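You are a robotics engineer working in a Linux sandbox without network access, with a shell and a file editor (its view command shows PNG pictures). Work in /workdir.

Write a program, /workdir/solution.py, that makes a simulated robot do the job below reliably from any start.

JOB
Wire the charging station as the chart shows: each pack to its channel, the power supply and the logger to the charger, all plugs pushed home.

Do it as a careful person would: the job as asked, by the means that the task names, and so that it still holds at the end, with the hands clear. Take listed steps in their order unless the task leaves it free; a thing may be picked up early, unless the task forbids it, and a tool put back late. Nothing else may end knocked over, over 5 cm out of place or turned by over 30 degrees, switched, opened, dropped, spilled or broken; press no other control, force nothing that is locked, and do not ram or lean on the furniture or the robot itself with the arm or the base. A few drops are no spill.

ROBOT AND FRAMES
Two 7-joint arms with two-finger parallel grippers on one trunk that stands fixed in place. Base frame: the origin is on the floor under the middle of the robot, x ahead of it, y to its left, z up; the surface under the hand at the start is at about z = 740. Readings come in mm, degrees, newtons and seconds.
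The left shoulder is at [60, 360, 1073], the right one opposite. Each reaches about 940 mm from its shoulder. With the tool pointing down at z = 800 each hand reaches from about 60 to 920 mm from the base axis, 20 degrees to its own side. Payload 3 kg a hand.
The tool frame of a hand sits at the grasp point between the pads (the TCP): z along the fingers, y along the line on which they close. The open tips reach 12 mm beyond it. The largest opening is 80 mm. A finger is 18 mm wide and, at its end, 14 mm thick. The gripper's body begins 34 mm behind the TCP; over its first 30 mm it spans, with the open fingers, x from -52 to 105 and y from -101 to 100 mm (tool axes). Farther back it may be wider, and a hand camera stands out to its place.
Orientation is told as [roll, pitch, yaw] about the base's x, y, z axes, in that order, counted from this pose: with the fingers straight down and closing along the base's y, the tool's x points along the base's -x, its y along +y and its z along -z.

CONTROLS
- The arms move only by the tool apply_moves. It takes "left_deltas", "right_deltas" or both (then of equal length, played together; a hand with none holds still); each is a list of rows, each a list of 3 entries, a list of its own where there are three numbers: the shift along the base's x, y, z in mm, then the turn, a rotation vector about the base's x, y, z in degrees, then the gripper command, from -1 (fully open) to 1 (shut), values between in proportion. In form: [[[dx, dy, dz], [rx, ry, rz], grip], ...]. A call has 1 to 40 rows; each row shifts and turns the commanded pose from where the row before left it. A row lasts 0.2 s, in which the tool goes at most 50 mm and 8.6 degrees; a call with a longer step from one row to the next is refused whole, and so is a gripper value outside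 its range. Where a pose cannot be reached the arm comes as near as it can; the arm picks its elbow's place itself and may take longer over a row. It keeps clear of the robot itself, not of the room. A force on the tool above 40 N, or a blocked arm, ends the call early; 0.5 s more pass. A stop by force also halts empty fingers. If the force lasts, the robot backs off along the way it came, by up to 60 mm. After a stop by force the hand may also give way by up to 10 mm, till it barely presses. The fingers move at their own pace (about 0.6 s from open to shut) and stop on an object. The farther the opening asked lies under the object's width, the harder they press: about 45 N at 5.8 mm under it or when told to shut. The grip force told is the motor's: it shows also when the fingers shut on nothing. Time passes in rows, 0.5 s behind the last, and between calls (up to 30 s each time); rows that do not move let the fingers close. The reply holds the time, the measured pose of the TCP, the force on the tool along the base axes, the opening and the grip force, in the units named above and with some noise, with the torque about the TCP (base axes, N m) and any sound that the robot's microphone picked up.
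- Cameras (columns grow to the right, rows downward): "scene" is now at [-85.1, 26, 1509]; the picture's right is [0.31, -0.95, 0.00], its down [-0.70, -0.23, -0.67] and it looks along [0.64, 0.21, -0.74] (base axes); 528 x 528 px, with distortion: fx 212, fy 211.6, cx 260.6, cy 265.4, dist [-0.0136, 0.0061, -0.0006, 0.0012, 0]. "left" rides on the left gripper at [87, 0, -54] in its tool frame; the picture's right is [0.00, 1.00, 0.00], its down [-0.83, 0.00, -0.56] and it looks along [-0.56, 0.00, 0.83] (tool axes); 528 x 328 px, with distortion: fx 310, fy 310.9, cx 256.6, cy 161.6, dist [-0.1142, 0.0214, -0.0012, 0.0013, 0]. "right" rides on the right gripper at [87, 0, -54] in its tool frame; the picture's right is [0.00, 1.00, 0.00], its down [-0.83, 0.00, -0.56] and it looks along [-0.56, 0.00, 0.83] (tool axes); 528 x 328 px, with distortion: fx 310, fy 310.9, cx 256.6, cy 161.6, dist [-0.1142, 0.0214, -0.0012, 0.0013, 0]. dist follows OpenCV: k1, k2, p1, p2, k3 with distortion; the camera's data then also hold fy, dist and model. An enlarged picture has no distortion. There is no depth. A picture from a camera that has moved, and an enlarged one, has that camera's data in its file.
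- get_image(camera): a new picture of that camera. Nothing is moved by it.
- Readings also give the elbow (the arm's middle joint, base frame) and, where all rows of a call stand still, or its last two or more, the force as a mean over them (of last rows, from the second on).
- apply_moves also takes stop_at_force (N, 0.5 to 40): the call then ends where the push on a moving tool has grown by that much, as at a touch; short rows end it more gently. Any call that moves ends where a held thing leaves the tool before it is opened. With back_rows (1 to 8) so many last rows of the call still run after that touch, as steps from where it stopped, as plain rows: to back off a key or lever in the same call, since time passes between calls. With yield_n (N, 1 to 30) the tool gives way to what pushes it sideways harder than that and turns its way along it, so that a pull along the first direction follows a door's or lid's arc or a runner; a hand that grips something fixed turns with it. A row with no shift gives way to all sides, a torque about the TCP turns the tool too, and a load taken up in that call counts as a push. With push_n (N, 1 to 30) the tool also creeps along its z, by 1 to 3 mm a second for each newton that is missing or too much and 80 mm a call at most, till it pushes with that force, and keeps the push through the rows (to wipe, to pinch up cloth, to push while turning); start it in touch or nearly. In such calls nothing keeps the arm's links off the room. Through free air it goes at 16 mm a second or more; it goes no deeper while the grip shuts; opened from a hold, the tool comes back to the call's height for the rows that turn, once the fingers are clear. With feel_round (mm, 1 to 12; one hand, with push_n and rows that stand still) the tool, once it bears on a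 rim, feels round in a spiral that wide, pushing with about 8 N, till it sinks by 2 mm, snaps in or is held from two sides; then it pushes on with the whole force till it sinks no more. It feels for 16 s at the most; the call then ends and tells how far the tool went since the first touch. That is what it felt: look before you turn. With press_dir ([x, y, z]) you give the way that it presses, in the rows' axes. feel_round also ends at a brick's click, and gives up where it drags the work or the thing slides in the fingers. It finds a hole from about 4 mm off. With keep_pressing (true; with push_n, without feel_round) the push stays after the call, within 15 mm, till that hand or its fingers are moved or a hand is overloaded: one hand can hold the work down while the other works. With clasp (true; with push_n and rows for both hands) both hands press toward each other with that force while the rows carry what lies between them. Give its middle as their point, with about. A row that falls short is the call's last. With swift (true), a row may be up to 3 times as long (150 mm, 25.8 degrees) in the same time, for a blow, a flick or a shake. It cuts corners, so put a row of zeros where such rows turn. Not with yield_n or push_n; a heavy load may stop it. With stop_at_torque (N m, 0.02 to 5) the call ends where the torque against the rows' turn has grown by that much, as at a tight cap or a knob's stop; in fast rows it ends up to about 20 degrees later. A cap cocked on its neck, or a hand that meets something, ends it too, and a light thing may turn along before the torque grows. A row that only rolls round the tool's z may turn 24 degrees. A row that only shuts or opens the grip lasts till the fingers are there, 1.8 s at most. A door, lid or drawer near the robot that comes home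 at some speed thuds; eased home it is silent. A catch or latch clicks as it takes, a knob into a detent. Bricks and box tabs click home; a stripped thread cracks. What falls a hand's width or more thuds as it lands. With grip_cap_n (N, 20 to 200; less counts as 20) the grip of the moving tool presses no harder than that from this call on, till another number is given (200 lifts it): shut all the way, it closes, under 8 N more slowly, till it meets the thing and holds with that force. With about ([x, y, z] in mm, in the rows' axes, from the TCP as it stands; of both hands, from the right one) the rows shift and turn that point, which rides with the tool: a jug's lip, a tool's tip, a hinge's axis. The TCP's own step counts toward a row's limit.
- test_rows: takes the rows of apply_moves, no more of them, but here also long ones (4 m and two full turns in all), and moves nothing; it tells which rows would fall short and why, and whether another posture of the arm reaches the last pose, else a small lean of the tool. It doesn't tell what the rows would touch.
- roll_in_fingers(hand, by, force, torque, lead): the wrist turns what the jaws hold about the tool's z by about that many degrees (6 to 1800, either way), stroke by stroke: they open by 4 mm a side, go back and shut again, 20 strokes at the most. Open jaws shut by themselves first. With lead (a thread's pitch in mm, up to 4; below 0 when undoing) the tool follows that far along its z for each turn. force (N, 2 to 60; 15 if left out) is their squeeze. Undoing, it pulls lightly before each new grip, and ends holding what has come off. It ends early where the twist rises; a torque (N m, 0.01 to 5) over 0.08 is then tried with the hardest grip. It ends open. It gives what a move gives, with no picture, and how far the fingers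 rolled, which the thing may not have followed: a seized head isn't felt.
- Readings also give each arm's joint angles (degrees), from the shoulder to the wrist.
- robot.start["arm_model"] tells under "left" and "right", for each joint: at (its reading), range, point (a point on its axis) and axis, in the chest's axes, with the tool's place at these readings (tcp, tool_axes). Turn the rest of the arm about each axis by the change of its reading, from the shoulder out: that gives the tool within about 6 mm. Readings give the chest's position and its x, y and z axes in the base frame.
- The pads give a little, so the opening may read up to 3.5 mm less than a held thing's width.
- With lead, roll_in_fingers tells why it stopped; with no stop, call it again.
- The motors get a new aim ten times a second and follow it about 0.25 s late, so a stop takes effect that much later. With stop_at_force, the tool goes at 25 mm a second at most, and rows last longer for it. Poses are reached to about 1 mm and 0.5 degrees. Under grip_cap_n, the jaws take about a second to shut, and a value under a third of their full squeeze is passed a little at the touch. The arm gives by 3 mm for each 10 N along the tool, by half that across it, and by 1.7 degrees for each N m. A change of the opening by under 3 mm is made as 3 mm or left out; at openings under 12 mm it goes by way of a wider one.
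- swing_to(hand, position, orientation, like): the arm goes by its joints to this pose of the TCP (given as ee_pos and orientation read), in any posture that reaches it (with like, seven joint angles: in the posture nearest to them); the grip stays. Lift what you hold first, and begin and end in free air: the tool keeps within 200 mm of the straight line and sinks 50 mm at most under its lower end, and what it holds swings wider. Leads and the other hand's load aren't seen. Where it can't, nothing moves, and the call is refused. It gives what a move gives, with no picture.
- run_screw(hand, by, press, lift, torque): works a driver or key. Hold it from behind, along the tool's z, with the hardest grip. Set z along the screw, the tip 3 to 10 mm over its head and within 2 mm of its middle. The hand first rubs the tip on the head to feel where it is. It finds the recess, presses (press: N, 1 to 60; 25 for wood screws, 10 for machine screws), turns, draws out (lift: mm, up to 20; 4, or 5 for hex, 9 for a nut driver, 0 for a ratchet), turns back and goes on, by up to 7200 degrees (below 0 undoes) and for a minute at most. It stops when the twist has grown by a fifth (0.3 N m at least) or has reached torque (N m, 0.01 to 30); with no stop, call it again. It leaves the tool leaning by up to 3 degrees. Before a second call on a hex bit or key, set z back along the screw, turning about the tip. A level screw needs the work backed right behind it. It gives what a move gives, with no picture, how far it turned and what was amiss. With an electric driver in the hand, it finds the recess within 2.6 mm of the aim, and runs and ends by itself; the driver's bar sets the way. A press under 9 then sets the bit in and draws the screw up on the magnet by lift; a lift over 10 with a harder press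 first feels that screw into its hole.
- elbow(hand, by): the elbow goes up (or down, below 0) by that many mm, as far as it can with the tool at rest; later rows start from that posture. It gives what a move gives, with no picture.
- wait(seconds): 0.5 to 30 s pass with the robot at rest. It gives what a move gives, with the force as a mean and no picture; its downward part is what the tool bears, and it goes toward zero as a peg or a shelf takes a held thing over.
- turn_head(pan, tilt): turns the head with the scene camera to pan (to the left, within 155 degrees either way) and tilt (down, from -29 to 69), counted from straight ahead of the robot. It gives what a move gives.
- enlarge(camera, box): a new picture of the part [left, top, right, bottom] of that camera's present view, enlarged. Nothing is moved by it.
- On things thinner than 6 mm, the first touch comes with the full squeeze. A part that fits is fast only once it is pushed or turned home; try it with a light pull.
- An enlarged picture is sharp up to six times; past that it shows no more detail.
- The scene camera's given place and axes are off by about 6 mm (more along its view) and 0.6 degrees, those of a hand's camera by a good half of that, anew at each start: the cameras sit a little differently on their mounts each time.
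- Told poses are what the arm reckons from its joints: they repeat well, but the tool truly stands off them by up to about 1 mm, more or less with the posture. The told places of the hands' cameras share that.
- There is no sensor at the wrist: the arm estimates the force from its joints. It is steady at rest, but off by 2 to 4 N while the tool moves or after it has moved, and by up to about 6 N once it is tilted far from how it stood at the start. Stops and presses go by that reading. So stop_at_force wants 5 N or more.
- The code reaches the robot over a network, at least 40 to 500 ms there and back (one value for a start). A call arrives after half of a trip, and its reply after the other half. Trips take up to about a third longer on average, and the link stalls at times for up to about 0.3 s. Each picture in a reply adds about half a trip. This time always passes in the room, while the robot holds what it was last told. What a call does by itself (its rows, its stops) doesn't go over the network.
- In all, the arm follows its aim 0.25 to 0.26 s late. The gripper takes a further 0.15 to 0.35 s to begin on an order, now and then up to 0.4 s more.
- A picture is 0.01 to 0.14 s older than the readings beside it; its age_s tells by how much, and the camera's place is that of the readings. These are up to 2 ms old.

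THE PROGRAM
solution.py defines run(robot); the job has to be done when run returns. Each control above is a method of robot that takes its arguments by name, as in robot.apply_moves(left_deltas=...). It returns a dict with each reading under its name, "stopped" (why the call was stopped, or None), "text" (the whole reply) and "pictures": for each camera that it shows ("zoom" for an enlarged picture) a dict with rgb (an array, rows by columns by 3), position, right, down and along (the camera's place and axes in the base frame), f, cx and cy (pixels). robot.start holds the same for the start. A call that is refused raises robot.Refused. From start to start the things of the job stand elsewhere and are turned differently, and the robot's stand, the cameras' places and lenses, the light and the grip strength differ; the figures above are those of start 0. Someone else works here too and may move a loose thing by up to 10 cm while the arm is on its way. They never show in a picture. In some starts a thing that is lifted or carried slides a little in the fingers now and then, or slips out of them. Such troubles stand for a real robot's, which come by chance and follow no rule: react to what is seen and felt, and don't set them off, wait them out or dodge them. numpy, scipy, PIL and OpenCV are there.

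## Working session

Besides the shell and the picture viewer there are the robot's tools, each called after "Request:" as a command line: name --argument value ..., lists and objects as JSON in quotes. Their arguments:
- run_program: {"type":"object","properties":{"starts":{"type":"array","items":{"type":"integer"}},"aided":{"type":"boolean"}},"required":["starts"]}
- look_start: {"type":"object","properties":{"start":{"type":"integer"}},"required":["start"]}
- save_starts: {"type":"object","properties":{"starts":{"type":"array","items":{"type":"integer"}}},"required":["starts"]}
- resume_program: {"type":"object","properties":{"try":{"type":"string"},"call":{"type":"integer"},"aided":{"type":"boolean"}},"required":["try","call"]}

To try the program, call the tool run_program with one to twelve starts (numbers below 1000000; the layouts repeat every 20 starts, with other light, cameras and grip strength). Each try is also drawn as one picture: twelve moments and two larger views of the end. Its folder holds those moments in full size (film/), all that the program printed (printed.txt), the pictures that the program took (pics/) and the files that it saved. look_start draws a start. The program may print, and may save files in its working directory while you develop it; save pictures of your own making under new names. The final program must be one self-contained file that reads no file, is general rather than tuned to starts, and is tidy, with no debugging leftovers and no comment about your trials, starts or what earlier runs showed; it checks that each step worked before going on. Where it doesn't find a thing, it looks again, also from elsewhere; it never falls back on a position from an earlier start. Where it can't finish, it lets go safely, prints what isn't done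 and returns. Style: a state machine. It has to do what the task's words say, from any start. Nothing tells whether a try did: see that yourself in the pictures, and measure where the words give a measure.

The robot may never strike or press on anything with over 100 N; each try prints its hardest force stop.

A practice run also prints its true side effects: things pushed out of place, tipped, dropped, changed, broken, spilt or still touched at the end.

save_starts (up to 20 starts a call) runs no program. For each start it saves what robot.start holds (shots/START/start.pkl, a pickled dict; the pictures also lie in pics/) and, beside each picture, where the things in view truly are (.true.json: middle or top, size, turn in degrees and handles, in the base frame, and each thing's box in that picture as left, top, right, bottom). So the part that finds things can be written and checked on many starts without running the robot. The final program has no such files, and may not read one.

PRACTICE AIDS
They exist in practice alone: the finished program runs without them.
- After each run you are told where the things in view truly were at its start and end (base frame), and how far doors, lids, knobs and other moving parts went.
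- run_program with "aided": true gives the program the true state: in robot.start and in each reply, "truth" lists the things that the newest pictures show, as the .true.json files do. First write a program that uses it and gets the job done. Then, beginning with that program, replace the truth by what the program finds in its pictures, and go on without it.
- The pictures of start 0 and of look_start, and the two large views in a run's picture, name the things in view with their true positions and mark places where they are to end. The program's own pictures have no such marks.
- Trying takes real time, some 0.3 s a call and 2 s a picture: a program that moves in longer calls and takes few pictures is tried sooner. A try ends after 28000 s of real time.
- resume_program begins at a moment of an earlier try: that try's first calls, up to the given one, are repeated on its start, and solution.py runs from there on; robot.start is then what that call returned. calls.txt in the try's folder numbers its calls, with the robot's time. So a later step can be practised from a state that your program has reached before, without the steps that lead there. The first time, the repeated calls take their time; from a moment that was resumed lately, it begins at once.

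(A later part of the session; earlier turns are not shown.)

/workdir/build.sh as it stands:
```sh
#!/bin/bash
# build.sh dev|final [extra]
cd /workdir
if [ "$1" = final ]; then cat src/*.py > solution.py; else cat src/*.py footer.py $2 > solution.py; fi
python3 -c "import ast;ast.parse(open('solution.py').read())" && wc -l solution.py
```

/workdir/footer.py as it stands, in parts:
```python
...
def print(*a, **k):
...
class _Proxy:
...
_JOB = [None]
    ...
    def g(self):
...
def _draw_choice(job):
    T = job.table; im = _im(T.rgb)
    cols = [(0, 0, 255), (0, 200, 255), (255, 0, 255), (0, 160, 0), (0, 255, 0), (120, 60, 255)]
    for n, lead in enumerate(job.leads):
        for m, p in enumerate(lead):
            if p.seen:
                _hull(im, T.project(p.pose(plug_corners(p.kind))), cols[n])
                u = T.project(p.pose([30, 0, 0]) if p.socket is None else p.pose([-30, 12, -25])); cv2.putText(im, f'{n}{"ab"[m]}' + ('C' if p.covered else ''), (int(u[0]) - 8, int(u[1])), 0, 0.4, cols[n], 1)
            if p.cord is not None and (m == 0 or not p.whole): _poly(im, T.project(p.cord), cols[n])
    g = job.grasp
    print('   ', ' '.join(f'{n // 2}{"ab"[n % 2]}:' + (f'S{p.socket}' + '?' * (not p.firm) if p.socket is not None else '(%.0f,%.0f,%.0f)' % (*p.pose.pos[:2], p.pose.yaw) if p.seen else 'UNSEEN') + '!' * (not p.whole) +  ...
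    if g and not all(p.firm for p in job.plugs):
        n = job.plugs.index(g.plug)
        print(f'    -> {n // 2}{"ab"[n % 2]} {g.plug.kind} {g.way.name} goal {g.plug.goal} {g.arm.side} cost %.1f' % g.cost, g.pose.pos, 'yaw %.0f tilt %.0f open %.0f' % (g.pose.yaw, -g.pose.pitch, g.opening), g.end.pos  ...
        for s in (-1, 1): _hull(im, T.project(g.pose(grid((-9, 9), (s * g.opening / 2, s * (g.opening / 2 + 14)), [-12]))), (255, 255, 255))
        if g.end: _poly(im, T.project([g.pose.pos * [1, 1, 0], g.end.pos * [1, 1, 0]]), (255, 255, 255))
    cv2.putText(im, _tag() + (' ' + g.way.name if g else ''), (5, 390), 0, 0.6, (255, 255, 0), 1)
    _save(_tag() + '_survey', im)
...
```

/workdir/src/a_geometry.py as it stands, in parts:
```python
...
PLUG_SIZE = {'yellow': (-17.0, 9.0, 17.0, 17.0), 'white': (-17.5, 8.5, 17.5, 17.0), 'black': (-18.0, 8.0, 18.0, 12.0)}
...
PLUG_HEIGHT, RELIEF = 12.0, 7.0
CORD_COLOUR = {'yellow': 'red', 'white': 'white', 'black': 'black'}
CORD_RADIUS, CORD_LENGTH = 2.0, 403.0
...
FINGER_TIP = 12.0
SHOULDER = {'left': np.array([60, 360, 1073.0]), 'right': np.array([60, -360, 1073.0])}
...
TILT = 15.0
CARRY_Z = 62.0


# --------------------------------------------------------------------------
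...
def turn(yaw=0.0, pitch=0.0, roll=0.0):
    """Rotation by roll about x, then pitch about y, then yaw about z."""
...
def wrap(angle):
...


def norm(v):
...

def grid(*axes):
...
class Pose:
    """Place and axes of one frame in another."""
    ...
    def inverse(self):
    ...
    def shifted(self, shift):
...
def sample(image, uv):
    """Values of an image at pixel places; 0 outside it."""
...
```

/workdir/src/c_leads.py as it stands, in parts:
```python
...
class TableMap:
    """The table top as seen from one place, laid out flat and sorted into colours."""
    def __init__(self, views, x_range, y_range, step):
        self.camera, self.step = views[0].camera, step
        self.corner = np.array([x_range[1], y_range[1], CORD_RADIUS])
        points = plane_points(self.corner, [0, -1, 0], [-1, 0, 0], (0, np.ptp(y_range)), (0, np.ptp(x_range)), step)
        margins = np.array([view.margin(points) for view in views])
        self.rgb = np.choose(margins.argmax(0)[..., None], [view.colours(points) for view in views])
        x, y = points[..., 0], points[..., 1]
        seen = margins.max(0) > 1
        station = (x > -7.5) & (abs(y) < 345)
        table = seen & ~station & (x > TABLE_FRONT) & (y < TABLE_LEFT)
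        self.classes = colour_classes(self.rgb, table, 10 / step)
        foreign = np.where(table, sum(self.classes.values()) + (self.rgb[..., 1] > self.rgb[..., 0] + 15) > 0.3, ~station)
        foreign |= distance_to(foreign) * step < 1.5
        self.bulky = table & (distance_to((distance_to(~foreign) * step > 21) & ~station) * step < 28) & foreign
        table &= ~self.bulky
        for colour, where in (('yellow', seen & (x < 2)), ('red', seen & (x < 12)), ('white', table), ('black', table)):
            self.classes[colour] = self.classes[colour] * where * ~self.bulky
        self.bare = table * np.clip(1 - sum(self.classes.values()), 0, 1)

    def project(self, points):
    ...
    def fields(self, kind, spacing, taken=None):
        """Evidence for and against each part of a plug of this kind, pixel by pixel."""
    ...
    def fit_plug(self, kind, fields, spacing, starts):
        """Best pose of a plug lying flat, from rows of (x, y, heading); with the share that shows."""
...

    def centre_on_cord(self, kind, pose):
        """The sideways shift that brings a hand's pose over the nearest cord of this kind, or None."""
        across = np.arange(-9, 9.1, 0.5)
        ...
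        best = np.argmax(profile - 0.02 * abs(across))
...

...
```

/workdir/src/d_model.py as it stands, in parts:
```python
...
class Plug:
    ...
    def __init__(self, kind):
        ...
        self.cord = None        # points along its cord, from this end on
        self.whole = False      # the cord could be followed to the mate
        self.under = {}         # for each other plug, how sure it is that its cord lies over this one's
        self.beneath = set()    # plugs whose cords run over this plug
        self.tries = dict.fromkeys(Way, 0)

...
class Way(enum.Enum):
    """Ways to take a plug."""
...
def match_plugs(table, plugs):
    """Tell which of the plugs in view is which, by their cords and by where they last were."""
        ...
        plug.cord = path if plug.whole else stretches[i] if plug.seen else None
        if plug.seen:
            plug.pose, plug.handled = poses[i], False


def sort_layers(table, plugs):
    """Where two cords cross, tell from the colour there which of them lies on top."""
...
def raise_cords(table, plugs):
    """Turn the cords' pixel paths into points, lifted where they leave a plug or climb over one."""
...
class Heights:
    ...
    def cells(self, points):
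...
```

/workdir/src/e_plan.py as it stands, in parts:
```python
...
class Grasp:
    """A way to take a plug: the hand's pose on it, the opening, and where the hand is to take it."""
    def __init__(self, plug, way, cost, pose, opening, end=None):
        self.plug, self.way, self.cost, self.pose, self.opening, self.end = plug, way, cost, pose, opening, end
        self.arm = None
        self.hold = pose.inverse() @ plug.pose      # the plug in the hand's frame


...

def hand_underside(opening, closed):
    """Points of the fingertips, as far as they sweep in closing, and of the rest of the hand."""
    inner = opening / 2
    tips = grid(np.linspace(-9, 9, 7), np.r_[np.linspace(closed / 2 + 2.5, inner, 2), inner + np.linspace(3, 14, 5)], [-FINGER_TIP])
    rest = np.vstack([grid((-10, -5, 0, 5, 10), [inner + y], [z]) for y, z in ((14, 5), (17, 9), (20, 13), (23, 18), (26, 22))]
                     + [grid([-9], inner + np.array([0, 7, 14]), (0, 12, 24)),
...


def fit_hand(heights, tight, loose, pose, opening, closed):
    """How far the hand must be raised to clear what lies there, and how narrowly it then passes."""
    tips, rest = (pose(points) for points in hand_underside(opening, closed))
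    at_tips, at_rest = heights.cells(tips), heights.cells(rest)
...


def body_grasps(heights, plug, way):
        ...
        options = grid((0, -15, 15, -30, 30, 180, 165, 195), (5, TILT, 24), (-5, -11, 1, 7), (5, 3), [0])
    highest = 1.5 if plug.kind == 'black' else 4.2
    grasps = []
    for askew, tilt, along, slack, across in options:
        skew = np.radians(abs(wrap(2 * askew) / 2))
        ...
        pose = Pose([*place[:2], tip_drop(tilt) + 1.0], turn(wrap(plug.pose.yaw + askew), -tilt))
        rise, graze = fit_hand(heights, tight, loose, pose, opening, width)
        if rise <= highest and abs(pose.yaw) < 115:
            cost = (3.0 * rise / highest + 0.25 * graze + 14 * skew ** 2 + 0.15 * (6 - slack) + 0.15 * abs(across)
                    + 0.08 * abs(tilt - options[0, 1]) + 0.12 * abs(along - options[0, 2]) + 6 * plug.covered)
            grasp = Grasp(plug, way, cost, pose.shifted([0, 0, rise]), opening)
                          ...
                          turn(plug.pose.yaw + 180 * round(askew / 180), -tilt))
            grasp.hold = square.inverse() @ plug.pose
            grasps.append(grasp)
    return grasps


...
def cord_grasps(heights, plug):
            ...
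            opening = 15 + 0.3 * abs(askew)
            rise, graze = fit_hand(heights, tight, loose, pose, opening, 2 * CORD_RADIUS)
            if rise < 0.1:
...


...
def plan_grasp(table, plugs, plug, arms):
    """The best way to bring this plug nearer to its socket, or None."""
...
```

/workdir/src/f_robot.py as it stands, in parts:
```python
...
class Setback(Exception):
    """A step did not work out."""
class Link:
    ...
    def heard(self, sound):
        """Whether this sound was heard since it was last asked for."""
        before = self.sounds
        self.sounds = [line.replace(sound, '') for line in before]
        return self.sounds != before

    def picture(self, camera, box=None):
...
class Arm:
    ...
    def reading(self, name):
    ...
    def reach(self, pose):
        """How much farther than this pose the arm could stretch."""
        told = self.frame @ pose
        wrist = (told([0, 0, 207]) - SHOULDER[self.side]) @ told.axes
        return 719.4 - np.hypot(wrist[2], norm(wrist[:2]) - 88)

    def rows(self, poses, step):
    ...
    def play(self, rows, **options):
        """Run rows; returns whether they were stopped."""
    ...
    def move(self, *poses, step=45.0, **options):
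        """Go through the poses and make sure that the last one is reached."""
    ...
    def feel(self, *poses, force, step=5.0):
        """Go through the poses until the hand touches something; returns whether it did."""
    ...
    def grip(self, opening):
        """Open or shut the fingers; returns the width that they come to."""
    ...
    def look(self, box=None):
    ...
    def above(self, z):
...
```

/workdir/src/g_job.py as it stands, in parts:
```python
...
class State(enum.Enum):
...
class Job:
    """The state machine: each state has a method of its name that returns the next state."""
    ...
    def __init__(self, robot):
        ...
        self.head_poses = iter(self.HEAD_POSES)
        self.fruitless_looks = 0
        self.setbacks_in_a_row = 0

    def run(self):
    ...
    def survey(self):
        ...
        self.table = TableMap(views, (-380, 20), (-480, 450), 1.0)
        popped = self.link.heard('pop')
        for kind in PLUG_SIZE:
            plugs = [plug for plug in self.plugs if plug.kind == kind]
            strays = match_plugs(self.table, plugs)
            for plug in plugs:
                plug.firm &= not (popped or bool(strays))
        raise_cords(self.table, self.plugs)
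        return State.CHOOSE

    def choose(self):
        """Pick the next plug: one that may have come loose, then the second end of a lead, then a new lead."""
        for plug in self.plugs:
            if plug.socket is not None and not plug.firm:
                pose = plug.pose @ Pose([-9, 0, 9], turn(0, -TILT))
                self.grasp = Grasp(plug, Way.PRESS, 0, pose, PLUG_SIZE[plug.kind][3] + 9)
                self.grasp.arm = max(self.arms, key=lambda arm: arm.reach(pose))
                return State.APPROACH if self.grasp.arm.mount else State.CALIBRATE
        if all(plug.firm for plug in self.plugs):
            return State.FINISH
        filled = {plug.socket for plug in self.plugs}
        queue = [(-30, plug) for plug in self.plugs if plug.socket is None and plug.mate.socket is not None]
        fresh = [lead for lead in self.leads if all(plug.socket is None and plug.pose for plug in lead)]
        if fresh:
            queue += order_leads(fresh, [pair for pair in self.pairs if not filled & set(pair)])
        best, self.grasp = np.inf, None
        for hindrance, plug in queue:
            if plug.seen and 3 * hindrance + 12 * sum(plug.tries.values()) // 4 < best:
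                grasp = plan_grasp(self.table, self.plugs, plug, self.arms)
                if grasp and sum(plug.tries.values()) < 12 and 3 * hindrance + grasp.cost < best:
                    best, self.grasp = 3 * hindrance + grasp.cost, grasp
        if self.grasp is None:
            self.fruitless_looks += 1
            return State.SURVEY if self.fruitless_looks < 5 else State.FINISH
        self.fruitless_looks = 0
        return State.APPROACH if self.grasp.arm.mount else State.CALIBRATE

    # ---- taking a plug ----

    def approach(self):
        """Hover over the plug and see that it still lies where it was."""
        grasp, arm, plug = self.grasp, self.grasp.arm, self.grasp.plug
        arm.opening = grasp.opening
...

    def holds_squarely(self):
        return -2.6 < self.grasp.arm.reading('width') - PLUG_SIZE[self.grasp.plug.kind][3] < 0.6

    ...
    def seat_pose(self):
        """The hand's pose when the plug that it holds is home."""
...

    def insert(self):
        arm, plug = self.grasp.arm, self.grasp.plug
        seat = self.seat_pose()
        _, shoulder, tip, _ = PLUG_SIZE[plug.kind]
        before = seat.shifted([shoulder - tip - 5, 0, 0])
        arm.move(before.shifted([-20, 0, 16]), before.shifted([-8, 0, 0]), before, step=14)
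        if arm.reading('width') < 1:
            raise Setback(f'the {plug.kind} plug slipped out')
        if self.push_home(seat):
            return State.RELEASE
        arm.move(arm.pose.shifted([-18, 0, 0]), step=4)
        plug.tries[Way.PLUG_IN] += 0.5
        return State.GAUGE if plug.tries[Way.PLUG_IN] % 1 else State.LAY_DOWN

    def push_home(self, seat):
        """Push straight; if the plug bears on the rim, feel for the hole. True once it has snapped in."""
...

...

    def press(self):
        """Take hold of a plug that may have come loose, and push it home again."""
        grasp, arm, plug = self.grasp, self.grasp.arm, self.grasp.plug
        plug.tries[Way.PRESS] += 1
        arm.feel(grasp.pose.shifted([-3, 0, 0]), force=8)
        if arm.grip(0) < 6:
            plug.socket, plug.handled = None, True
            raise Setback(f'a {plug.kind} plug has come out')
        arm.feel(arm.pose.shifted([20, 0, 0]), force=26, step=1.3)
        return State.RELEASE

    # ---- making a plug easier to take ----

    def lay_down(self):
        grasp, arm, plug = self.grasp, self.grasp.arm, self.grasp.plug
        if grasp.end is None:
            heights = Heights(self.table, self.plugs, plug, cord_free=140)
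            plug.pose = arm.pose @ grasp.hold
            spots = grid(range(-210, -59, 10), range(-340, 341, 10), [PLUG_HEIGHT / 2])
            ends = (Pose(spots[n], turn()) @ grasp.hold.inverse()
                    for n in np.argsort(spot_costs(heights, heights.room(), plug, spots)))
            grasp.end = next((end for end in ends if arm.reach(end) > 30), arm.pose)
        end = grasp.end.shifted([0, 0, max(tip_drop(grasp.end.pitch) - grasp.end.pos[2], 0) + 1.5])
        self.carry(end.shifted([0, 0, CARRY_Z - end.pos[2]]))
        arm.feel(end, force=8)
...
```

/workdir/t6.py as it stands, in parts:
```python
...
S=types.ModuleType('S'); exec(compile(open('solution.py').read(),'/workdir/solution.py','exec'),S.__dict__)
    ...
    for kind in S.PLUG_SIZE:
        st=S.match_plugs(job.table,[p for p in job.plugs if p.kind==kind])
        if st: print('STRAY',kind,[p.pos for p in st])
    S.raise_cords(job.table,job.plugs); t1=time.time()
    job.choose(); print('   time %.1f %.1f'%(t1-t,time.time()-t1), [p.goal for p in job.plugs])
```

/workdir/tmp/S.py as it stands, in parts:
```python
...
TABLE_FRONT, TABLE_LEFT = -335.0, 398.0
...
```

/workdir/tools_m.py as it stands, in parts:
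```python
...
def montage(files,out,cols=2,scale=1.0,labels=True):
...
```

```bash
cd /workdir; python3 - <<'E'
import re
def sub(f,a,b):
    s=open(f).read(); assert s.count(a)==1,(f,a,s.count(a)); open(f,'w').write(s.replace(a,b))
f='src/f_robot.py'
sub(f,'''        """Whether this sound was heard since it was last asked for."""
        before = self.sounds
        self.sounds = [line.replace(sound, '') for line in before]
        return self.sounds != before
''','''        """How often this sound was heard since it was last asked for."""
        count = sum(line.count(sound) for line in self.sounds)
        self.sounds = [line.replace(sound, '') for line in self.sounds]
        return count
''')
sub(f,'''        """How much farther than this pose the arm could stretch."""
        told = self.frame @ pose
        wrist = (told([0, 0, 207]) - SHOULDER[self.side]) @ told.axes
        return 719.4 - np.hypot(wrist[2], norm(wrist[:2]) - 88)
''','''        """How far this pose lies within the arm's outer and inner limits."""
        told = self.frame @ pose
        wrist = told([0, 0, 207]) - SHOULDER[self.side]
        along = wrist @ told.axes
        return min(719.4 - np.hypot(along[2], norm(along[:2]) - 88), norm(wrist[:2]) - 300)
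''')
f='src/e_plan.py'
sub(f,'''        self.arm = None
''','''        self.arm = None
        self.slide = np.zeros(3)                    # the way to draw the plug out before lifting it
''')
sub(f,'''def hand_underside(opening, closed):
    """Points of the fingertips, as far as they sweep in closing, and of the rest of the hand."""
    inner = opening / 2
    tips = grid(np.linspace(-9, 9, 7), np.r_[np.linspace(closed / 2 + 2.5, inner, 2), inner + np.linspace(3, 14, 5)], [-FINGER_TIP])
''','''def hand_underside(opening):
    """Points of the fingertips with the gap between them, and of the rest of the hand."""
    inner = opening / 2
    tips = grid(np.linspace(-9, 9, 7), np.linspace(0, inner + 14, 11), [-FINGER_TIP])
''')
sub(f,'def fit_hand(heights, tight, loose, pose, opening, closed):','def fit_hand(heights, tight, loose, pose, opening):')
sub(f,'in hand_underside(opening, closed))','in hand_underside(opening))')
sub(f,'fit_hand(heights, tight, loose, pose, opening, width)','fit_hand(heights, tight, loose, pose, opening)')
sub(f,'fit_hand(heights, tight, loose, pose, opening, 2 * CORD_RADIUS)','fit_hand(heights, tight, loose, pose, opening)')
sub(f,'''    highest = 1.5 if plug.kind == 'black' else 4.2
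''','''    highest = 1.5 if plug.kind == 'black' else 4.2
    overhung = loose[heights.cells(plug.pose(grid(range(4, 19, 2), range(-6, 7, 2), [0])))].max() > PLUG_HEIGHT + 1
''')
sub(f,'+ 6 * plug.covered)','+ 3 * bool(plug.beneath))')
sub(f,'''            grasp.hold = square.inverse() @ plug.pose
''','''            grasp.hold = square.inverse() @ plug.pose
            grasp.slide = -32 * plug.pose.axes[:, 0] * (overhung and along < 0)
''')
s=open(f).read()
s=s.rstrip('\n')+'''


def plan_next(table, leads, pairs, arms):
    """The grasp that serves the whole job best, or None."""
    plugs = [plug for lead in leads for plug in lead]
    least, best = np.inf, None
    for total, plug, goals in rank_plugs([lead for lead in leads if all(end.pose for end in lead)], pairs):
        if total < least and plug.seen and sum(plug.tries.values()) < MOST_TRIES:
            plug.goal = goals[plug]
            grasp = plan_grasp(table, plugs, plug, arms)
            if grasp and total + grasp.cost < least:
                least, best, mate_goal = total + grasp.cost, grasp, goals[plug.mate]
    if best:
        best.plug.mate.goal = mate_goal
    return best


'''
open(f,'w').write(s)
sub('src/a_geometry.py','CARRY_Z = 62.0\n','CARRY_Z = 62.0\nMOST_TRIES = 12\n')
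f='src/c_leads.py'
sub(f,'''    def centre_on_cord(self''','''    def centre_on_plug(self, kind, old):
        """The small shift from where a plug was thought to lie to where it lies, or None."""
        starts = [*old.pos[:2], old.yaw] + grid(*[range(-9, 10, 3)] * 2, (-15, 0, 15))
        pose, quality = self.fit_plug(kind, self.fields(kind, 2.0), 2.0, starts)
        shift = (pose.pos - old.pos) * [1, 1, 0]
        return shift if quality > 0.3 and norm(shift) < 9 and abs(wrap(pose.yaw - old.yaw)) < 20 else None

    def centre_on_cord(self''')
f='src/g_job.py'
s=open(f).read()
a=s.index("        popped = self.link.heard('pop')"); b=s.index("    def holds_squarely")
s=s[:a]+'''        for kind in PLUG_SIZE:
            match_plugs(self.table, [plug for plug in self.plugs if plug.kind == kind])
        sort_layers(self.table, self.plugs)
        raise_cords(self.table, self.plugs)
        pops = self.link.heard('pop')
        self.pops += pops
        for plug in self.plugs:
            plug.firm = plug.socket is not None and (not self.pops or plug.firm and not pops)
        return State.CHOOSE

    def choose(self):
        """Pick the next plug; after a pop, first those that may have come loose."""
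        seated = [plug for plug in self.plugs if plug.socket is not None]
        doubtful = [plug for plug in seated if not plug.firm and plug.tries[Way.PRESS] < 3]
        if doubtful:
            plug = max(doubtful, key=lambda plug: plug.doubt)
            pose = plug.pose @ Pose([-11, 0, 9], turn(0, -TILT))
            self.grasp = Grasp(plug, Way.PRESS, 0, pose, PLUG_SIZE[plug.kind][3] + 9)
            self.grasp.arm = max(self.arms, key=lambda arm: arm.reach(pose))
        elif len(seated) == len(self.plugs):
            return State.FINISH
        else:
            self.pops *= not all(plug.firm for plug in seated)
            self.grasp = plan_next(self.table, self.leads, self.pairs, self.arms)
        if self.grasp is None:
            self.fruitless_looks += 1
            return State.SURVEY if self.fruitless_looks < 5 else State.FINISH
        self.fruitless_looks = 0
        return State.APPROACH if self.grasp.arm.mount else State.CALIBRATE

    # ---- taking a plug ----

    def approach(self):
        """Hover over the plug and see that it still lies where it was."""
        grasp, arm, plug = self.grasp, self.grasp.arm, self.grasp.plug
        plug.tries[grasp.way] += 0.5
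        arm.opening = grasp.opening
        arm.move(arm.above(CARRY_Z + 20), grasp.pose.shifted([0, 0, 76 - grasp.pose.pos[2]]))
        if grasp.way is Way.PRESS:
            return State.PRESS
        x, y, _ = grasp.pose.pos
        near = TableMap([arm.look()], (x - 65, x + 55), (y - 60, y + 60), 0.4)
        shift = near.centre_on_cord(plug.kind, grasp.pose) if grasp.way is Way.PULL else near.centre_on_plug(plug.kind, plug.pose)
        if shift is None:
            raise Setback(f'the {plug.kind} plug is not where it was')
        grasp.pose = grasp.pose.shifted(shift)
        return State.TAKE

    def take(self):
        grasp, arm, plug = self.grasp, self.grasp.arm, self.grasp.plug
        plug.tries[grasp.way] += 0.5
        plug.handled = plug.mate.handled = True
        over = grasp.pose.shifted([0, 0, 45])
        if grasp.way is Way.PULL:
            arm.feel(over, grasp.pose.shifted([0, 0, 6]), force=8)
            arm.feel(grasp.pose.shifted([0, 0, -5]), force=6, step=1)
        elif arm.feel(over, grasp.pose, force=8):
            arm.play(arm.rows([arm.pose.shifted([0, 0, 0.8])], 1))
        if arm.pose.pos[2] > grasp.pose.pos[2] + 5:
            raise Setback(f'something is in the way of the {plug.kind} plug')
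        grasp.hold = grasp.hold.shifted((grasp.pose.pos - arm.pose.pos)[2] * grasp.pose.axes[2])
        width = arm.grip(0)
        if width < 1:
            raise Setback(f'the {plug.kind} plug was missed')
        if width > (2 * CORD_RADIUS if grasp.way is Way.PULL else PLUG_SIZE[plug.kind][3]) + 1.2:
            raise Setback(f'the fingers caught more than the {plug.kind} lead')
        if grasp.way is Way.PULL:
            return State.PULL
        if grasp.slide.any():
            arm.feel(arm.pose.shifted([0, 0, 4]), arm.pose.shifted(grasp.slide + [0, 0, 4]), force=10)
        return State.GAUGE if grasp.way is Way.PLUG_IN and self.holds_squarely() else State.LAY_DOWN

'''+s[b:]
a=s.index("    def insert(self):"); b=s.index("    def push_home")
s=s[:a]+'''    def insert(self):
        arm, plug = self.grasp.arm, self.grasp.plug
        seat = self.seat_pose()
        _, shoulder, tip, _ = PLUG_SIZE[plug.kind]
        before = seat.shifted([shoulder - tip - 5, 0, 0])
        arm.move(before.shifted([-20, 0, 16]), before.shifted([-8, 0, 0]), before, step=14)
        if arm.reading('width') < 1:
            raise Setback(f'the {plug.kind} plug slipped out')
        if self.push_home(seat):
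            return State.RELEASE
        arm.move(arm.pose.shifted([-18, 0, 0]), step=4)
        self.grasp.misses += 1
        return State.GAUGE if self.grasp.misses < 2 else State.LAY_DOWN

'''+s[b:]
a=s.index("    def press(self):"); b=s.index("    # ---- making a plug easier")
s=s[:a]+'''    def press(self):
        """Take hold of a plug that may have come loose; a snap shows that it is home again."""
        grasp, arm, plug = self.grasp, self.grasp.arm, self.grasp.plug
        arm.feel(grasp.pose, force=8)
        if arm.grip(0) > 6:
            self.link.heard('snap')
            arm.feel(arm.pose.shifted([20, 0, 0]), force=24, step=1.3)
            if self.link.heard('snap'):
                self.pops = max(self.pops - 1, 0)
                return State.RELEASE
            self.pops += self.link.heard('pop')
            seat = arm.pose
            arm.move(seat.shifted([-7, 0, 0]), step=2)
            was_home = self.link.heard('pop')
            if was_home and self.push_home(seat):
                return State.RELEASE
            self.pops += was_home
        self.pops = max(self.pops - 1, 0)
        plug.socket, plug.firm, plug.handled = None, False, True
        if not self.holds_squarely():
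            raise Setback(f'a {plug.kind} plug has come out')
        return State.GAUGE

'''+s[b:]
s=s.replace("        self.fruitless_looks = 0\n        self.setbacks_in_a_row = 0\n","        self.pops = 0           # plugs heard to come out and not yet found\n        self.fruitless_looks = 0\n        self.setbacks_in_a_row = 0\n")
open(f,'w').write(s)
sub('src/e_plan.py',"        self.arm = None\n","        self.arm = None\n        self.misses = 0                             # pushes that did not bring the plug home\n")
f='src/d_model.py'
sub(f,"        self.whole = False      # the cord could be followed to the mate\n","        self.whole = False      # the cord could be followed to the mate\n        self.doubt = 0.0        # how little of its cord shows where it should begin\n")
sub(f,"""        if plug.seen:
            plug.pose, plug.handled = poses[i], False
""","""        if plug.seen:
            plug.pose, plug.handled = poses[i], False
            plug.doubt = 1 - sample(table.classes[CORD_COLOUR[kind]], stretches[i][2:12]).mean() + 0.2 * (not plug.whole)
""")
f='footer.py'
s=open(f).read().replace("p.covered","bool(p.beneath)")
s=s.replace("g.end.pos if g.end else '')","g.end.pos if g.end else '', 'SLIDE' * bool(g.slide.any()))")
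s+='''
_push = Job.push_home
def _push_home(self, seat):
    r = _push(self, seat); p = self.grasp.arm.pose
    print('    push', self.grasp.plug.kind, self.grasp.plug.goal, self.grasp.arm.side, 'OK' if r else 'FAILED', 'dev', p.pos - seat.pos)
    return r
Job.push_home = _push_home
_rank = rank_plugs
def rank_plugs(leads, pairs):
    r = _rank(leads, pairs); P = _JOB[0].plugs
    print('    rank', ' '.join(f'{P.index(p) // 2}{"ab"[P.index(p) % 2]}>{g[p]}:%.1f' % t for t, p, g in r[:6]))
    return r
'''
open(f,'w').write(s)
s=open('t6.py').read()
s=s.replace('''        st=S.match_plugs(job.table,[p for p in job.plugs if p.kind==kind])
        if st: print('STRAY',kind,[p.pos for p in st])
''','''        S.match_plugs(job.table,[p for p in job.plugs if p.kind==kind])
    S.sort_layers(job.table,job.plugs)
''')
open('t6.py','w').write(s)
E
./build.sh dev; python3 t6.py 20 21 22 23 25 30 35 37 38; cat tmp/o/log.txt
```

```text
1637 solution.py
   time 2.5 0.3 [None, None, 2, 4, None, None, None, None, None, None, None, None]
   time 2.4 0.4 [None, None, None, None, None, None, 9, 7, None, None, 11, None]
   time 2.3 0.5 [None, None, None, None, 1, 5, 9, 6, None, None, None, None]
   time 2.4 0.4 [None, None, 9, None, 4, 2, None, None, None, None, None, None]
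   time 2.3 0.4 [None, None, None, None, None, None, 4, 2, None, None, 11, 8]
   time 2.3 0.4 [None, None, None, None, 6, 10, None, None, 0, None, None, None]
   time 2.3 0.3 [4, 2, None, None, None, None, None, None, None, None, None, None]
   time 2.3 0.3 [None, None, None, None, None, None, 1, 5, None, None, None, None]
   time 2.5 0.3 [None, None, 7, 9, None, None, None, None, None, None, None, None]
CHOOSE @c20
    rank 1b>4:38.8 3a>9:40.2 5b>11:40.6 0b>1:42.0 4b>3:43.5 0a>4:44.8
    0a:(-29,196,36) 0b:(-58,234,36) 1a:(-62,351,19) 1b:(-47,305,18) 2a:(-26,-257,2) 2b:(-28,-209,2) 3a:(-103,-188,-8) 3b:(-93,-140,-9) 4a:(-39,23,22) 4b:(-19,-21,22) 5a:(-73,-48,19) 5b:(-56,-94,19)
    -> 1b yellow PLUG_IN goal 4 left cost 0.0 [-54.5 303.   14.9] yaw 18 tilt 15 open 29  
CHOOSE @c21
    rank 5a>11:47.4 3a>9:48.2 0b>5:48.2 5b>8:48.6 1a>1:48.7 4a>3:48.7
    0a:(-133,309,-13) 0b:(-145,263,-13) 1a:(-50,200,19) 1b:(-34,155,20) 2a:(-62,-313,6) 2b:(-67,-265,6) 3a:(-103,-194,-13) 3b:(-92,-147,-13) 4a:(-100,65,-28) 4b:(-78,110,-26) 5a:(-22,-64,-3) 5b:(-18,-16,-3)
    -> 3a yellow PLUG_IN goal 9 left cost 0.0 [-110.8 -192.4   14.9] yaw -13 tilt 15 open 29  
CHOOSE @c22
    rank 3a>9:34.6 3b>6:35.0 2a>1:36.9 1b>2:38.3 0b>6:40.1 4b>0:40.8
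    0a:(-71,-306,-3) 0b:(-69,-259,-3) 1a:(-55,135,16) 1b:(-68,181,16) 2a:(-96,270,0) 2b:(-96,223,0) 3a:(-134,-176,-5) 3b:(-121,-129,-8) 4a:(-108,25,22) 4b:(-127,69,22) 5a:(-54,-94,10) 5b:(-44,-143,9)
    -> 2a yellow PLUG_IN goal 1 left cost 0.0 [-103.8  270.3   14.9] yaw 0 tilt 15 open 29  
CHOOSE @c23
    rank 1a>9:37.0 2a>5:37.5 2b>2:38.6 5b>11:39.2 0b>5:40.6 1b>7:43.6
    0a:(-101,322,-18) 0b:(-117,277,-18) 1a:(-138,-180,9) 1b:(-146,-132,9) 2a:(-128,107,-2) 2b:(-126,155,-1) 3a:(-36,-233,-28) 3b:(-60,-274,-28) 4a:(-47,119,10) 4b:(-39,72,10) 5a:(-109,-28,0) 5b:(-109,-75,1)
    -> 2b yellow PLUG_IN goal 2 left cost 0.0 [-134.   155.3   14.9] yaw -1 tilt 15 open 29  
CHOOSE @c25
    rank 3a>4:45.0 3b>2:45.0 5a>11:45.0 1b>5:45.2 2b>7:45.6 2a>9:46.8
    0a:(-21,-258,-17) 0b:(-36,-304,-17) 1a:(-139,274,29) 1b:(-116,231,29) 2a:(-126,-197,-13) 2b:(-116,-150,-12) 3a:(-20,99,22) 3b:(-39,144,23) 4a:(-111,1,1) 4b:(-111,-44,2) 5a:(-41,-89,1) 5b:(-19,-39,-8)
    -> 5a white PLUG_IN goal 11 right cost 0.0 [-48.9 -88.7  14.9] yaw 1 tilt 15 open 29  
CHOOSE @c30
    rank 4a>0:39.3 2b>10:51.4 4b>3:53.6 0a>9:53.9 2a>7:54.5 3b>1:56.6
    0a:(-20,-178,9) 0b:(-28,-131,10) 1a:(-94,236,22)C 1b:(-112,281,23) 2a:(-134,-63,0) 2b:(-135,-111,-1) 3a:(-24,199,11) 3b:(-34,246,10) 4a:(-80,42,-8)C 4b:(-99,-10,-10) 5a:(-43,-26,-31) 5b:(-17,15,-31)
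    -> 2b yellow PLUG_IN goal 10 right cost 0.0 [-142.7 -110.8   14.9] yaw -1 tilt 15 open 29  
CHOOSE @c35
    rank 0b>2:52.7 1b>9:52.7 4a>0:54.2 5a>11:54.8 1a>7:56.1 0a>4:57.1
    0a:(-109,127,32) 0b:(-125,168,32) 1a:(-109,-142,-18) 1b:(-124,-187,-18) 2a:(-94,307,18)! 2b:(-79,262,19)! 3a:(-44,-310,23) 3b:(-64,-266,23) 4a:(-59,81,-22) 4b:(-78,37,-21) 5a:(-99,-74,2) 5b:(-100,-26,2)
    -> 0b yellow PLUG_IN goal 2 left cost 0.0 [-131.4  163.4   14.9] yaw 32 tilt 15 open 29  
CHOOSE @c37
    rank 3a>1:29.5 3b>5:29.5 2a>10:30.7 0b>5:30.8 5a>11:35.1 0a>1:36.5
    0a:(-134,284,-27)! 0b:(-156,242,-27)! 1a:(-30,-145,-9) 1b:(-38,-192,-8) 2a:(-150,-264,-19) 2b:(-134,-218,-19) 3a:(-79,168,7) 3b:(-73,120,7) 4a:(-108,-52,-14)C 4b:(-96,-6,-15) 5a:(-44,-92,13) 5b:(-55,-45,12)
    -> 3a yellow PLUG_IN goal 1 left cost 0.0 [-86.9 166.8  14.9] yaw 7 tilt 15 open 29  
CHOOSE @c38
    rank 1b>9:55.2 5b>11:55.5 3a>1:57.0 1a>7:58.0 0b>6:59.2 2a>5:59.7
    0a:(-90,-338,-27) 0b:(-69,-295,-27) 1a:(-134,-130,34) 1b:(-102,-170,30) 2a:(-186,210,-8)! 2b:(-178,258,-8)! 3a:(-71,214,21) 3b:(-53,170,21) 4a:(-66,42,-4) 4b:(-71,77,18) 5a:(-38,-28,-14) 5b:(-45,-71,-12)
    -> 1b yellow PLUG_IN goal 9 right cost 0.0 [-108.5 -173.8   14.9] yaw 30 tilt 15 open 29  
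```

```bash
cd /workdir; python3 - <<'E'
def sub(f,a,b):
    s=open(f).read(); assert s.count(a)==1,(f,a,s.count(a)); open(f,'w').write(s.replace(a,b))
sub('src/c_leads.py','''        table &= ~self.bulky
        for colour, where in (('yellow', seen & (x < 2)), ('red', seen & (x < 12)), ('white', table), ('black', table)):
            self.classes[colour] = self.classes[colour] * where * ~self.bulky
''','''        table &= ~self.bulky
        seen &= ~(self.bulky & (y < 0) & (x > TABLE_FRONT + 30))
        for colour, where in (('yellow', seen & (x < 2)), ('red', seen & (x < 12)), ('white', table), ('black', table)):
            self.classes[colour] = self.classes[colour] * where
''')
E
./build.sh dev; python3 t6.py $(seq 20 39) >/dev/null; grep -c . tmp/o/log.txt; grep -n '!\|UNSEEN' tmp/o/log.txt
```

```text
1638 solution.py
80
63:    0a:(-109,127,32) 0b:(-125,168,32) 1a:(-109,-142,-18) 1b:(-124,-187,-18) 2a:(-94,307,18)! 2b:(-79,262,19)! 3a:(-44,-310,23) 3b:(-64,-266,23) 4a:(-59,81,-22) 4b:(-78,37,-21) 5a:(-99,-74,2) 5b:(-100,-26,2)
75:    0a:(-90,-338,-27) 0b:(-69,-295,-27) 1a:(-134,-130,34) 1b:(-102,-170,30) 2a:(-186,210,-8)! 2b:(-178,258,-8)! 3a:(-71,214,21) 3b:(-53,170,21) 4a:(-66,42,-4) 4b:(-71,77,18) 5a:(-38,-28,-14) 5b:(-45,-71,-12)
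```

Request:
run_program --starts '[40,42,45,50]' --aided true

```text
start 40: the program ran to its end; ended at 771 s after 338 calls; force stops 0; side effects: none; picture: runs/012_start40/film.png
truly, at the start (base frame, mm): black power lead middle [603.0, 141.0, 743.0]; black power plug middle [709.0, 198.0, 746.0], turned -67.0 degrees; black power plug middle [728.0, 154.0, 746.0], turned -67.0 degrees; red charging lead middle [580.0, 466.0, 743.0]; yellow charging plug middle [687.0, 526.0, 746.0], turned -72.0 degrees; yellow charging plug middle [702.0, 480.0, 746.0], turned -72.0 degrees; red charging lead middle [608.0, 318.0, 743.0]; yellow charging plug middle [690.0, 409.0, 746.0], turned -53.0 degrees; yellow charging plug middle [719.0, 370.0, 746.0], turned -53.0 degrees; red charging lead middle [532.0, 33.0, 743.0]; yellow charging plug middle [655.0, 35.0, 746.0], turned -99.0 degrees; yellow charging plug middle [646.0, -12.0, 746.0], turned -98.0 degrees; red charging lead middle [600.0, -63.0, 743.0]; yellow charging plug middle [719.0, -34.0, 746.0], turned -88.0 degrees; yellow charging plug middle [721.0, -82.0, 746.0], turned -88.0 degrees; white data lead middle [569.0, 63.0, 744.0]
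truly, at the end (base frame, mm): black power lead middle [632.0, 378.0, 757.0]; black power plug middle [742.0, 470.0, 772.0], turned -90.0 degrees; black power plug middle [742.0, 275.0, 772.0], turned -90.0 degrees; red charging lead middle [595.0, 276.0, 749.0]; yellow charging plug middle [651.0, 405.0, 746.0], turned -51.0 degrees; yellow charging plug middle [741.0, 235.0, 772.0], turned -90.0 degrees; red charging lead middle [632.0, 298.0, 757.0]; yellow charging plug middle [741.0, 400.0, 772.0], turned -90.0 degrees; yellow charging plug middle [741.0, 195.0, 773.0], turned -90.0 degrees; red charging lead middle [600.0, 23.0, 748.0]; yellow charging plug middle [697.0, 32.0, 747.0], turned -97.0 degrees; yellow charging plug middle [668.0, 136.0, 747.0], turned -32.0 degrees; red charging lead middle [641.0, 48.0, 755.0]; yellow charging plug middle [741.0, 154.0, 772.0], turned -87.0 degrees; yellow charging plug middle [741.0, 10.0, 772.0], turned -90.0 degrees; white data lead middle [634.0, -9.0, 758.0]
Not done: no plug is home in the inner left pack, channel 4, the outer right pack

start 42: the program ran to its end; ended at 464 s after 245 calls; force stops 0; side effects: none; picture: runs/012_start42/film.png
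truly, at the start (base frame, mm): black power lead middle [470.0, 127.0, 743.0]; black power plug middle [573.0, 195.0, 746.0], turned -68.0 degrees; black power plug middle [591.0, 150.0, 746.0], turned -68.0 degrees; red charging lead middle [483.0, 373.0, 743.0]; yellow charging plug middle [604.0, 396.0, 746.0], turned -91.0 degrees; yellow charging plug middle [603.0, 348.0, 746.0], turned -91.0 degrees; red charging lead middle [521.0, 249.0, 743.0]; yellow charging plug middle [631.0, 306.0, 746.0], turned -74.0 degrees; yellow charging plug middle [644.0, 260.0, 746.0], turned -74.0 degrees; red charging lead middle [452.0, -8.0, 745.0]; yellow charging plug middle [578.0, -4.0, 746.0], turned -98.0 degrees; yellow charging plug middle [565.0, -51.0, 746.0], turned -95.0 degrees; red charging lead middle [508.0, -152.0, 743.0]; yellow charging plug middle [630.0, -133.0, 746.0], turned -92.0 degrees; yellow charging plug middle [628.0, -181.0, 746.0], turned -92.0 degrees; white data lead middle [531.0, -16.0, 743.0]
truly, at the end (base frame, mm): black power lead middle [576.0, 334.0, 753.0]; black power plug middle [692.0, 420.0, 772.0], turned -90.0 degrees; black power plug middle [684.0, 225.0, 746.0], turned -114.0 degrees; red charging lead middle [569.0, 360.0, 750.0]; yellow charging plug middle [691.0, 350.0, 773.0], turned -90.0 degrees; yellow charging plug middle [680.0, 318.0, 746.0], turned -97.0 degrees; red charging lead middle [558.0, 311.0, 743.0]; yellow charging plug middle [681.0, 295.0, 746.0], turned -104.0 degrees; yellow charging plug middle [662.0, 250.0, 746.0], turned -113.0 degrees; red charging lead middle [573.0, 13.0, 758.0]; yellow charging plug middle [691.0, 65.0, 773.0], turned -89.0 degrees; yellow charging plug middle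 [691.0, -40.0, 773.0], turned -90.0 degrees; red charging lead middle [581.0, 3.0, 761.0]; yellow charging plug middle [691.0, 105.0, 772.0], turned -90.0 degrees; yellow charging plug middle [691.0, -100.0, 772.0], turned -90.0 degrees; white data lead middle [568.0, -10.0, 748.0]
Not done: no plug is home in the inner left pack, DC IN, channel 1, channel 2, the logger

start 45: the program ran to its end; ended at 567 s after 236 calls; force stops 0; side effects: none; picture: runs/012_start45/film.png
truly, at the start (base frame, mm): black power lead middle [366.0, 95.0, 743.0]; black power plug middle [486.0, 126.0, 746.0], turned -89.0 degrees; black power plug middle [487.0, 81.0, 746.0], turned -88.0 degrees; red charging lead middle [364.0, 317.0, 743.0]; yellow charging plug middle [458.0, 397.0, 746.0], turned -61.0 degrees; yellow charging plug middle [481.0, 355.0, 746.0], turned -61.0 degrees; red charging lead middle [458.0, 200.0, 743.0]; yellow charging plug middle [560.0, 268.0, 746.0], turned -67.0 degrees; yellow charging plug middle [578.0, 224.0, 746.0], turned -67.0 degrees; red charging lead middle [358.0, -22.0, 743.0]; yellow charging plug middle [481.0, -25.0, 746.0], turned -102.0 degrees; yellow charging plug middle [471.0, -71.0, 746.0], turned -102.0 degrees; red charging lead middle [455.0, -119.0, 743.0]; yellow charging plug middle [577.0, -132.0, 746.0], turned -107.0 degrees; yellow charging plug middle [562.0, -178.0, 746.0], turned -107.0 degrees; white data lead middle [449.0, 76.0, 743.0]
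truly, at the end (base frame, mm): black power lead middle [480.0, 324.0, 757.0]; black power plug middle [592.0, 225.0, 772.0], turned -90.0 degrees; red charging lead middle [482.0, 246.0, 757.0]; yellow charging plug middle [591.0, 350.0, 772.0], turned -90.0 degrees; yellow charging plug middle [591.0, 145.0, 772.0], turned -90.0 degrees; red charging lead middle [474.0, 243.0, 754.0]; yellow charging plug middle [591.0, 290.0, 772.0], turned -90.0 degrees; yellow charging plug middle [591.0, 185.0, 772.0], turned -90.0 degrees; red charging lead middle [473.0, 10.0, 756.0]; yellow charging plug middle [591.0, 65.0, 772.0], turned -90.0 degrees; yellow charging plug middle [591.0, -40.0, 773.0], turned -90.0 degrees; red charging lead middle [526.0, 35.0, 765.0]; yellow charging plug middle [591.0, 105.0, 772.0], turned -90.0 degrees; yellow charging plug middle [591.0, -100.0, 772.0], turned -90.0 degrees; white data lead middle [529.0, -88.0, 767.0]; white data plug middle [591.0, 25.0, 772.0], turned -89.0 degrees
All twelve plugs are home.

start 50: the program ran to its end; ended at 756 s after 309 calls; force stops 0; side effects: none; picture: runs/012_start50/film.png
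truly, at the start (base frame, mm): black power lead middle [490.0, 165.0, 744.0]; black power plug middle [619.0, 167.0, 746.0], turned -99.0 degrees; black power plug middle [599.0, 115.0, 746.0], turned -101.0 degrees; red charging lead middle [485.0, 336.0, 743.0]; yellow charging plug middle [586.0, 405.0, 746.0], turned -67.0 degrees; yellow charging plug middle [605.0, 361.0, 746.0], turned -67.0 degrees; red charging lead middle [554.0, 327.0, 746.0]; yellow charging plug middle [665.0, 370.0, 746.0], turned -79.0 degrees; yellow charging plug middle [674.0, 323.0, 746.0], turned -79.0 degrees; red charging lead middle [444.0, 39.0, 743.0]; yellow charging plug middle [564.0, 62.0, 746.0], turned -90.0 degrees; yellow charging plug middle [564.0, 14.0, 746.0], turned -90.0 degrees; red charging lead middle [555.0, -50.0, 743.0]; yellow charging plug middle [670.0, -6.0, 746.0], turned -80.0 degrees; yellow charging plug middle [678.0, -53.0, 746.0], turned -80.0 degrees; white data lead middle [568.0, 186.0, 743.0]
truly, at the end (base frame, mm): black power lead middle [580.0, 323.0, 757.0]; black power plug middle [692.0, 420.0, 772.0], turned -90.0 degrees; black power plug middle [692.0, 225.0, 772.0], turned -90.0 degrees; red charging lead middle [574.0, 242.0, 754.0]; yellow charging plug middle [691.0, 290.0, 772.0], turned -90.0 degrees; yellow charging plug middle [691.0, 185.0, 772.0], turned -90.0 degrees; red charging lead middle [584.0, 250.0, 759.0]; yellow charging plug middle [691.0, 350.0, 772.0], turned -90.0 degrees; yellow charging plug middle [691.0, 145.0, 772.0], turned -90.0 degrees; red charging lead middle [576.0, -15.0, 758.0]; yellow charging plug middle [691.0, 65.0, 772.0], turned -90.0 degrees; yellow charging plug middle [689.0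, -98.0, 772.0], turned -100.0 degrees; red charging lead middle [556.0, -33.0, 749.0]; yellow charging plug middle [649.0, 33.0, 746.0], turned -77.0 degrees; yellow charging plug middle [691.0, -40.0, 772.0], turned -90.0 degrees; white data lead middle [581.0, -69.0, 757.0]
Not done: no plug is home in channel 3
```

```bash
cd /workdir; cat > show.py <<'E'
import sys,re,glob,os,cv2,numpy as np
from tools_m import montage
def brief(d):
    out=[];cur=''
    for l in open(d+'/log.txt'):
        l=l.rstrip()
        m=re.match(r'CHOOSE @c(\d+)',l)
        if m:
            if cur: out.append(cur)
            cur='c'+m[1]; continue
        if l.startswith('    -> '):
            t=l.split(); cur+=' %s %s %s>%s %s %s'%(t[1],t[2][0],t[3],t[5],t[6][0],t[8])+(' SLIDE' if 'SLIDE' in l else '')
        elif l.startswith('    push'): cur+=' |'+('ok' if ' OK' in l else 'MISS'+l[l.index('['):])
        elif l.startswith('LAY_DOWN @') : cur+=' |laydown'
        elif re.match(r'[A-Z_]+: ',l): cur+=' |'+l
        elif l.startswith('   c') and 'pop' in l: cur+=' |POP@'+l.split()[0]
        elif l.startswith('   c') and 'thud' in l: cur+=' |THUD@'+l.split()[0]
        elif l.startswith('   c') and 'feel_round' in l: cur+=' |feel'
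        elif 'UNSEEN' in l: cur+=' (unseen %s)'%','.join(re.findall(r'(\d[ab]):UNSEEN',l))
        elif l.startswith(('Not done','All twelve','Could')): cur+=' |'+l
    out.append(cur); return out
if __name__=='__main__':
    d=glob.glob('runs/'+sys.argv[1].replace('_','_start'))[0]
    if len(sys.argv)==2: print('\n'.join(brief(d)))
    else:
        fs=[f'{d}/d{int(n):03d}_survey.jpg' if n.isdigit() else f'{d}/{n}' for n in sys.argv[2:]]
        montage(fs,'tmp/m.png',2,0.9 if len(fs)>2 else 1.0,False)
E
for s in 40 42 45 50; do echo == $s; python3 show.py 012_$s; done
```

```text
== 40
c8 2b y PLUG_IN>4 l 0.0 |ok
c36 4a b PLUG_IN>0 l 0.6 |ok
c48 5b w PLUG_IN>11 r 0.0 |ok
c72 5a w PLUG_IN>8 l 0.0 |ok
c84 1b y PLUG_IN>1 l 0.3 |ok
c96 0b y PLUG_IN>6 l 2.4 |feel |ok
c109 0a y SHIFT>10 l 10.2 |laydown
c119 0a y PLUG_IN>10 r 0.4 |TAKE: something is in the way of the yellow plug
c126 0a y PLUG_IN>10 r 7.5 |TAKE: something is in the way of the yellow plug
c133 0a y SHIFT>10 l 14.5 |laydown
c144 0a y PLUG_IN>10 r 10.4 |TAKE: something is in the way of the yellow plug
c151 0a y SHIFT>10 l 20.3 |laydown
c162 0a y PLUG_IN>10 r 15.6 |laydown
c174 0a y PULL>10 l 7.5
c184 0a y PULL>10 l 12.6
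c194 1a y PULL>5 l 8.5
c204 1a y PLUG_IN>5 l 2.5 |ok |RELEASE: the left hand did not get there
c216 0a y PULL>10 l 19.0
c226 0a y PLUG_IN>10 r 20.3 |laydown
c238 0a y PULL>10 r 22.5 |TAKE: something is in the way of the yellow plug
c245 3b y PULL>9 r 12.1 |TAKE: something is in the way of the yellow plug
c252 2a y PULL>2 l 16.6
c262 4b b PULL>3 l 13.9
c272 4b b PLUG_IN>3 l 0.3 |ok
c284 3b y PULL>9 r 15.6
c294 3b y SHIFT>9 l 13.1 |laydown
c304 3b y PLUG_IN>9 l 0.0 |laydown
c316 3b y PLUG_IN>9 r 5.0 |ok
c328
c330
c333
c336
c338 |Not done: no plug is home in the inner left pack, channel 4, the outer right pack
== 42
c16 0a y PLUG_IN>1 l 0.0 |ok
c45 4b b PLUG_IN>0 l 0.0 |ok
c57 4a b PLUG_IN>3 l 0.0 |ok
c69 1a y PLUG_IN>9 r 2.4 |ok
c95 1b y PLUG_IN>7 l 3.3 |ok
c107 3b y PLUG_IN>6 l 0.0 |ok
c119 3a y PLUG_IN>10 r 0.0 |ok
c131 5a w PULL>8 l 7.7
c141 5a w PLUG_IN>8 l 0.1 |ok
c153
c155
c158 2b y PULL>4 l 12.1 |SURVEY: the left hand did not get there
c168
c170
c173 2b y PULL>4 l 17.1 |SURVEY: the left hand did not get there
c183
c185
c188 2b y PULL>4 l 22.0
c198
c200
c203 2b y PULL>4 l 27.1 |SURVEY: the left hand did not get there
c213
c215
c218 2b y PULL>4 l 31.7 |POP@c224
c228 4a b PRESS>3 l 0.0 |PRESS: a black plug has come out
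c235
c237
c240
c243
c245 |Not done: no plug is home in the inner left pack, DC IN, channel 1, channel 2, the logger
== 45
c8 3a y PLUG_IN>7 l 0.0 |ok
c36 3b y PLUG_IN>9 r 1.5 |ok
c62 0b y PLUG_IN>5 l 0.0 |ok
c74 0a y PLUG_IN>1 l 0.0 |ok
c86 2b y PLUG_IN>2 l 0.3 |ok
c98 1b y PLUG_IN>10 r 0.3 |ok
c110 2a y PLUG_IN>4 l 2.8 SLIDE |ok
c124 4b b PULL>3 r 10.5
c134 4a b PLUG_IN>0 l 0.0 |ok
c146 4b b PLUG_IN>3 l 0.0 |ok
c158 5b w PULL>8 r 9.1
c168 5b w PLUG_IN>8 r 0.0 |ok
c180 5a w PLUG_IN>11 r 1.7 |ok
c193 1a y PULL>6 l 15.6
c203 (unseen 1a)
c205 (unseen 1a)
c208
c211
c213 1a y PULL>6 l 23.8
c223 1a y PLUG_IN>6 l 0.0 |feel |ok
c236 |All twelve plugs are home.
== 50
c8 1a y PLUG_IN>10 r 0.0 |ok
c34 0b y PLUG_IN>1 l 0.0 |ok
c62 5b w PLUG_IN>11 r 1.1 |ok
c74 5a w PLUG_IN>8 l 1.5 |ok
c86 3b y PLUG_IN>9 r 2.9 SLIDE |ok
c99 2b y PULL>4 l 8.9
c109 2b y PLUG_IN>4 l 5.9 |ok
c121 2a y PLUG_IN>2 l 0.0 |ok
c133 0a y PLUG_IN>5 l 3.5 |ok
c145 4b b PULL>0 l 9.2
c155 4b b PLUG_IN>0 l 0.0 |ok
c167 4a b PLUG_IN>3 l 0.0 |ok
c179 1b y PLUG_IN>6 l 0.0 |ok
c191
c193
c196 3a y PULL>7 r 14.3 |TAKE: the yellow plug was missed
c205
c207
c210 3a y PULL>7 r 20.5 |TAKE: the yellow plug was missed
c219
c221
c224 3a y PULL>7 r 24.4 |TAKE: the yellow plug was missed
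c233 3a y PULL>7 l 30.7 |TAKE: the yellow plug was missed
c242 3a y PULL>7 l 34.6 |TAKE: the yellow plug was missed
c251
c253
c256 3a y PULL>7 l 38.8 |TAKE: the yellow plug was missed
c265
c267
c270 3a y PULL>7 l 45.5 |POP@c276
c280 1b y PRESS>6 l 0.0 |PRESS: a yellow plug has come out
c287 3a y PLUG_IN>7 l 4.6 |ok
c299
c301
c304
c307
c309 |Not done: no plug is home in channel 3
```

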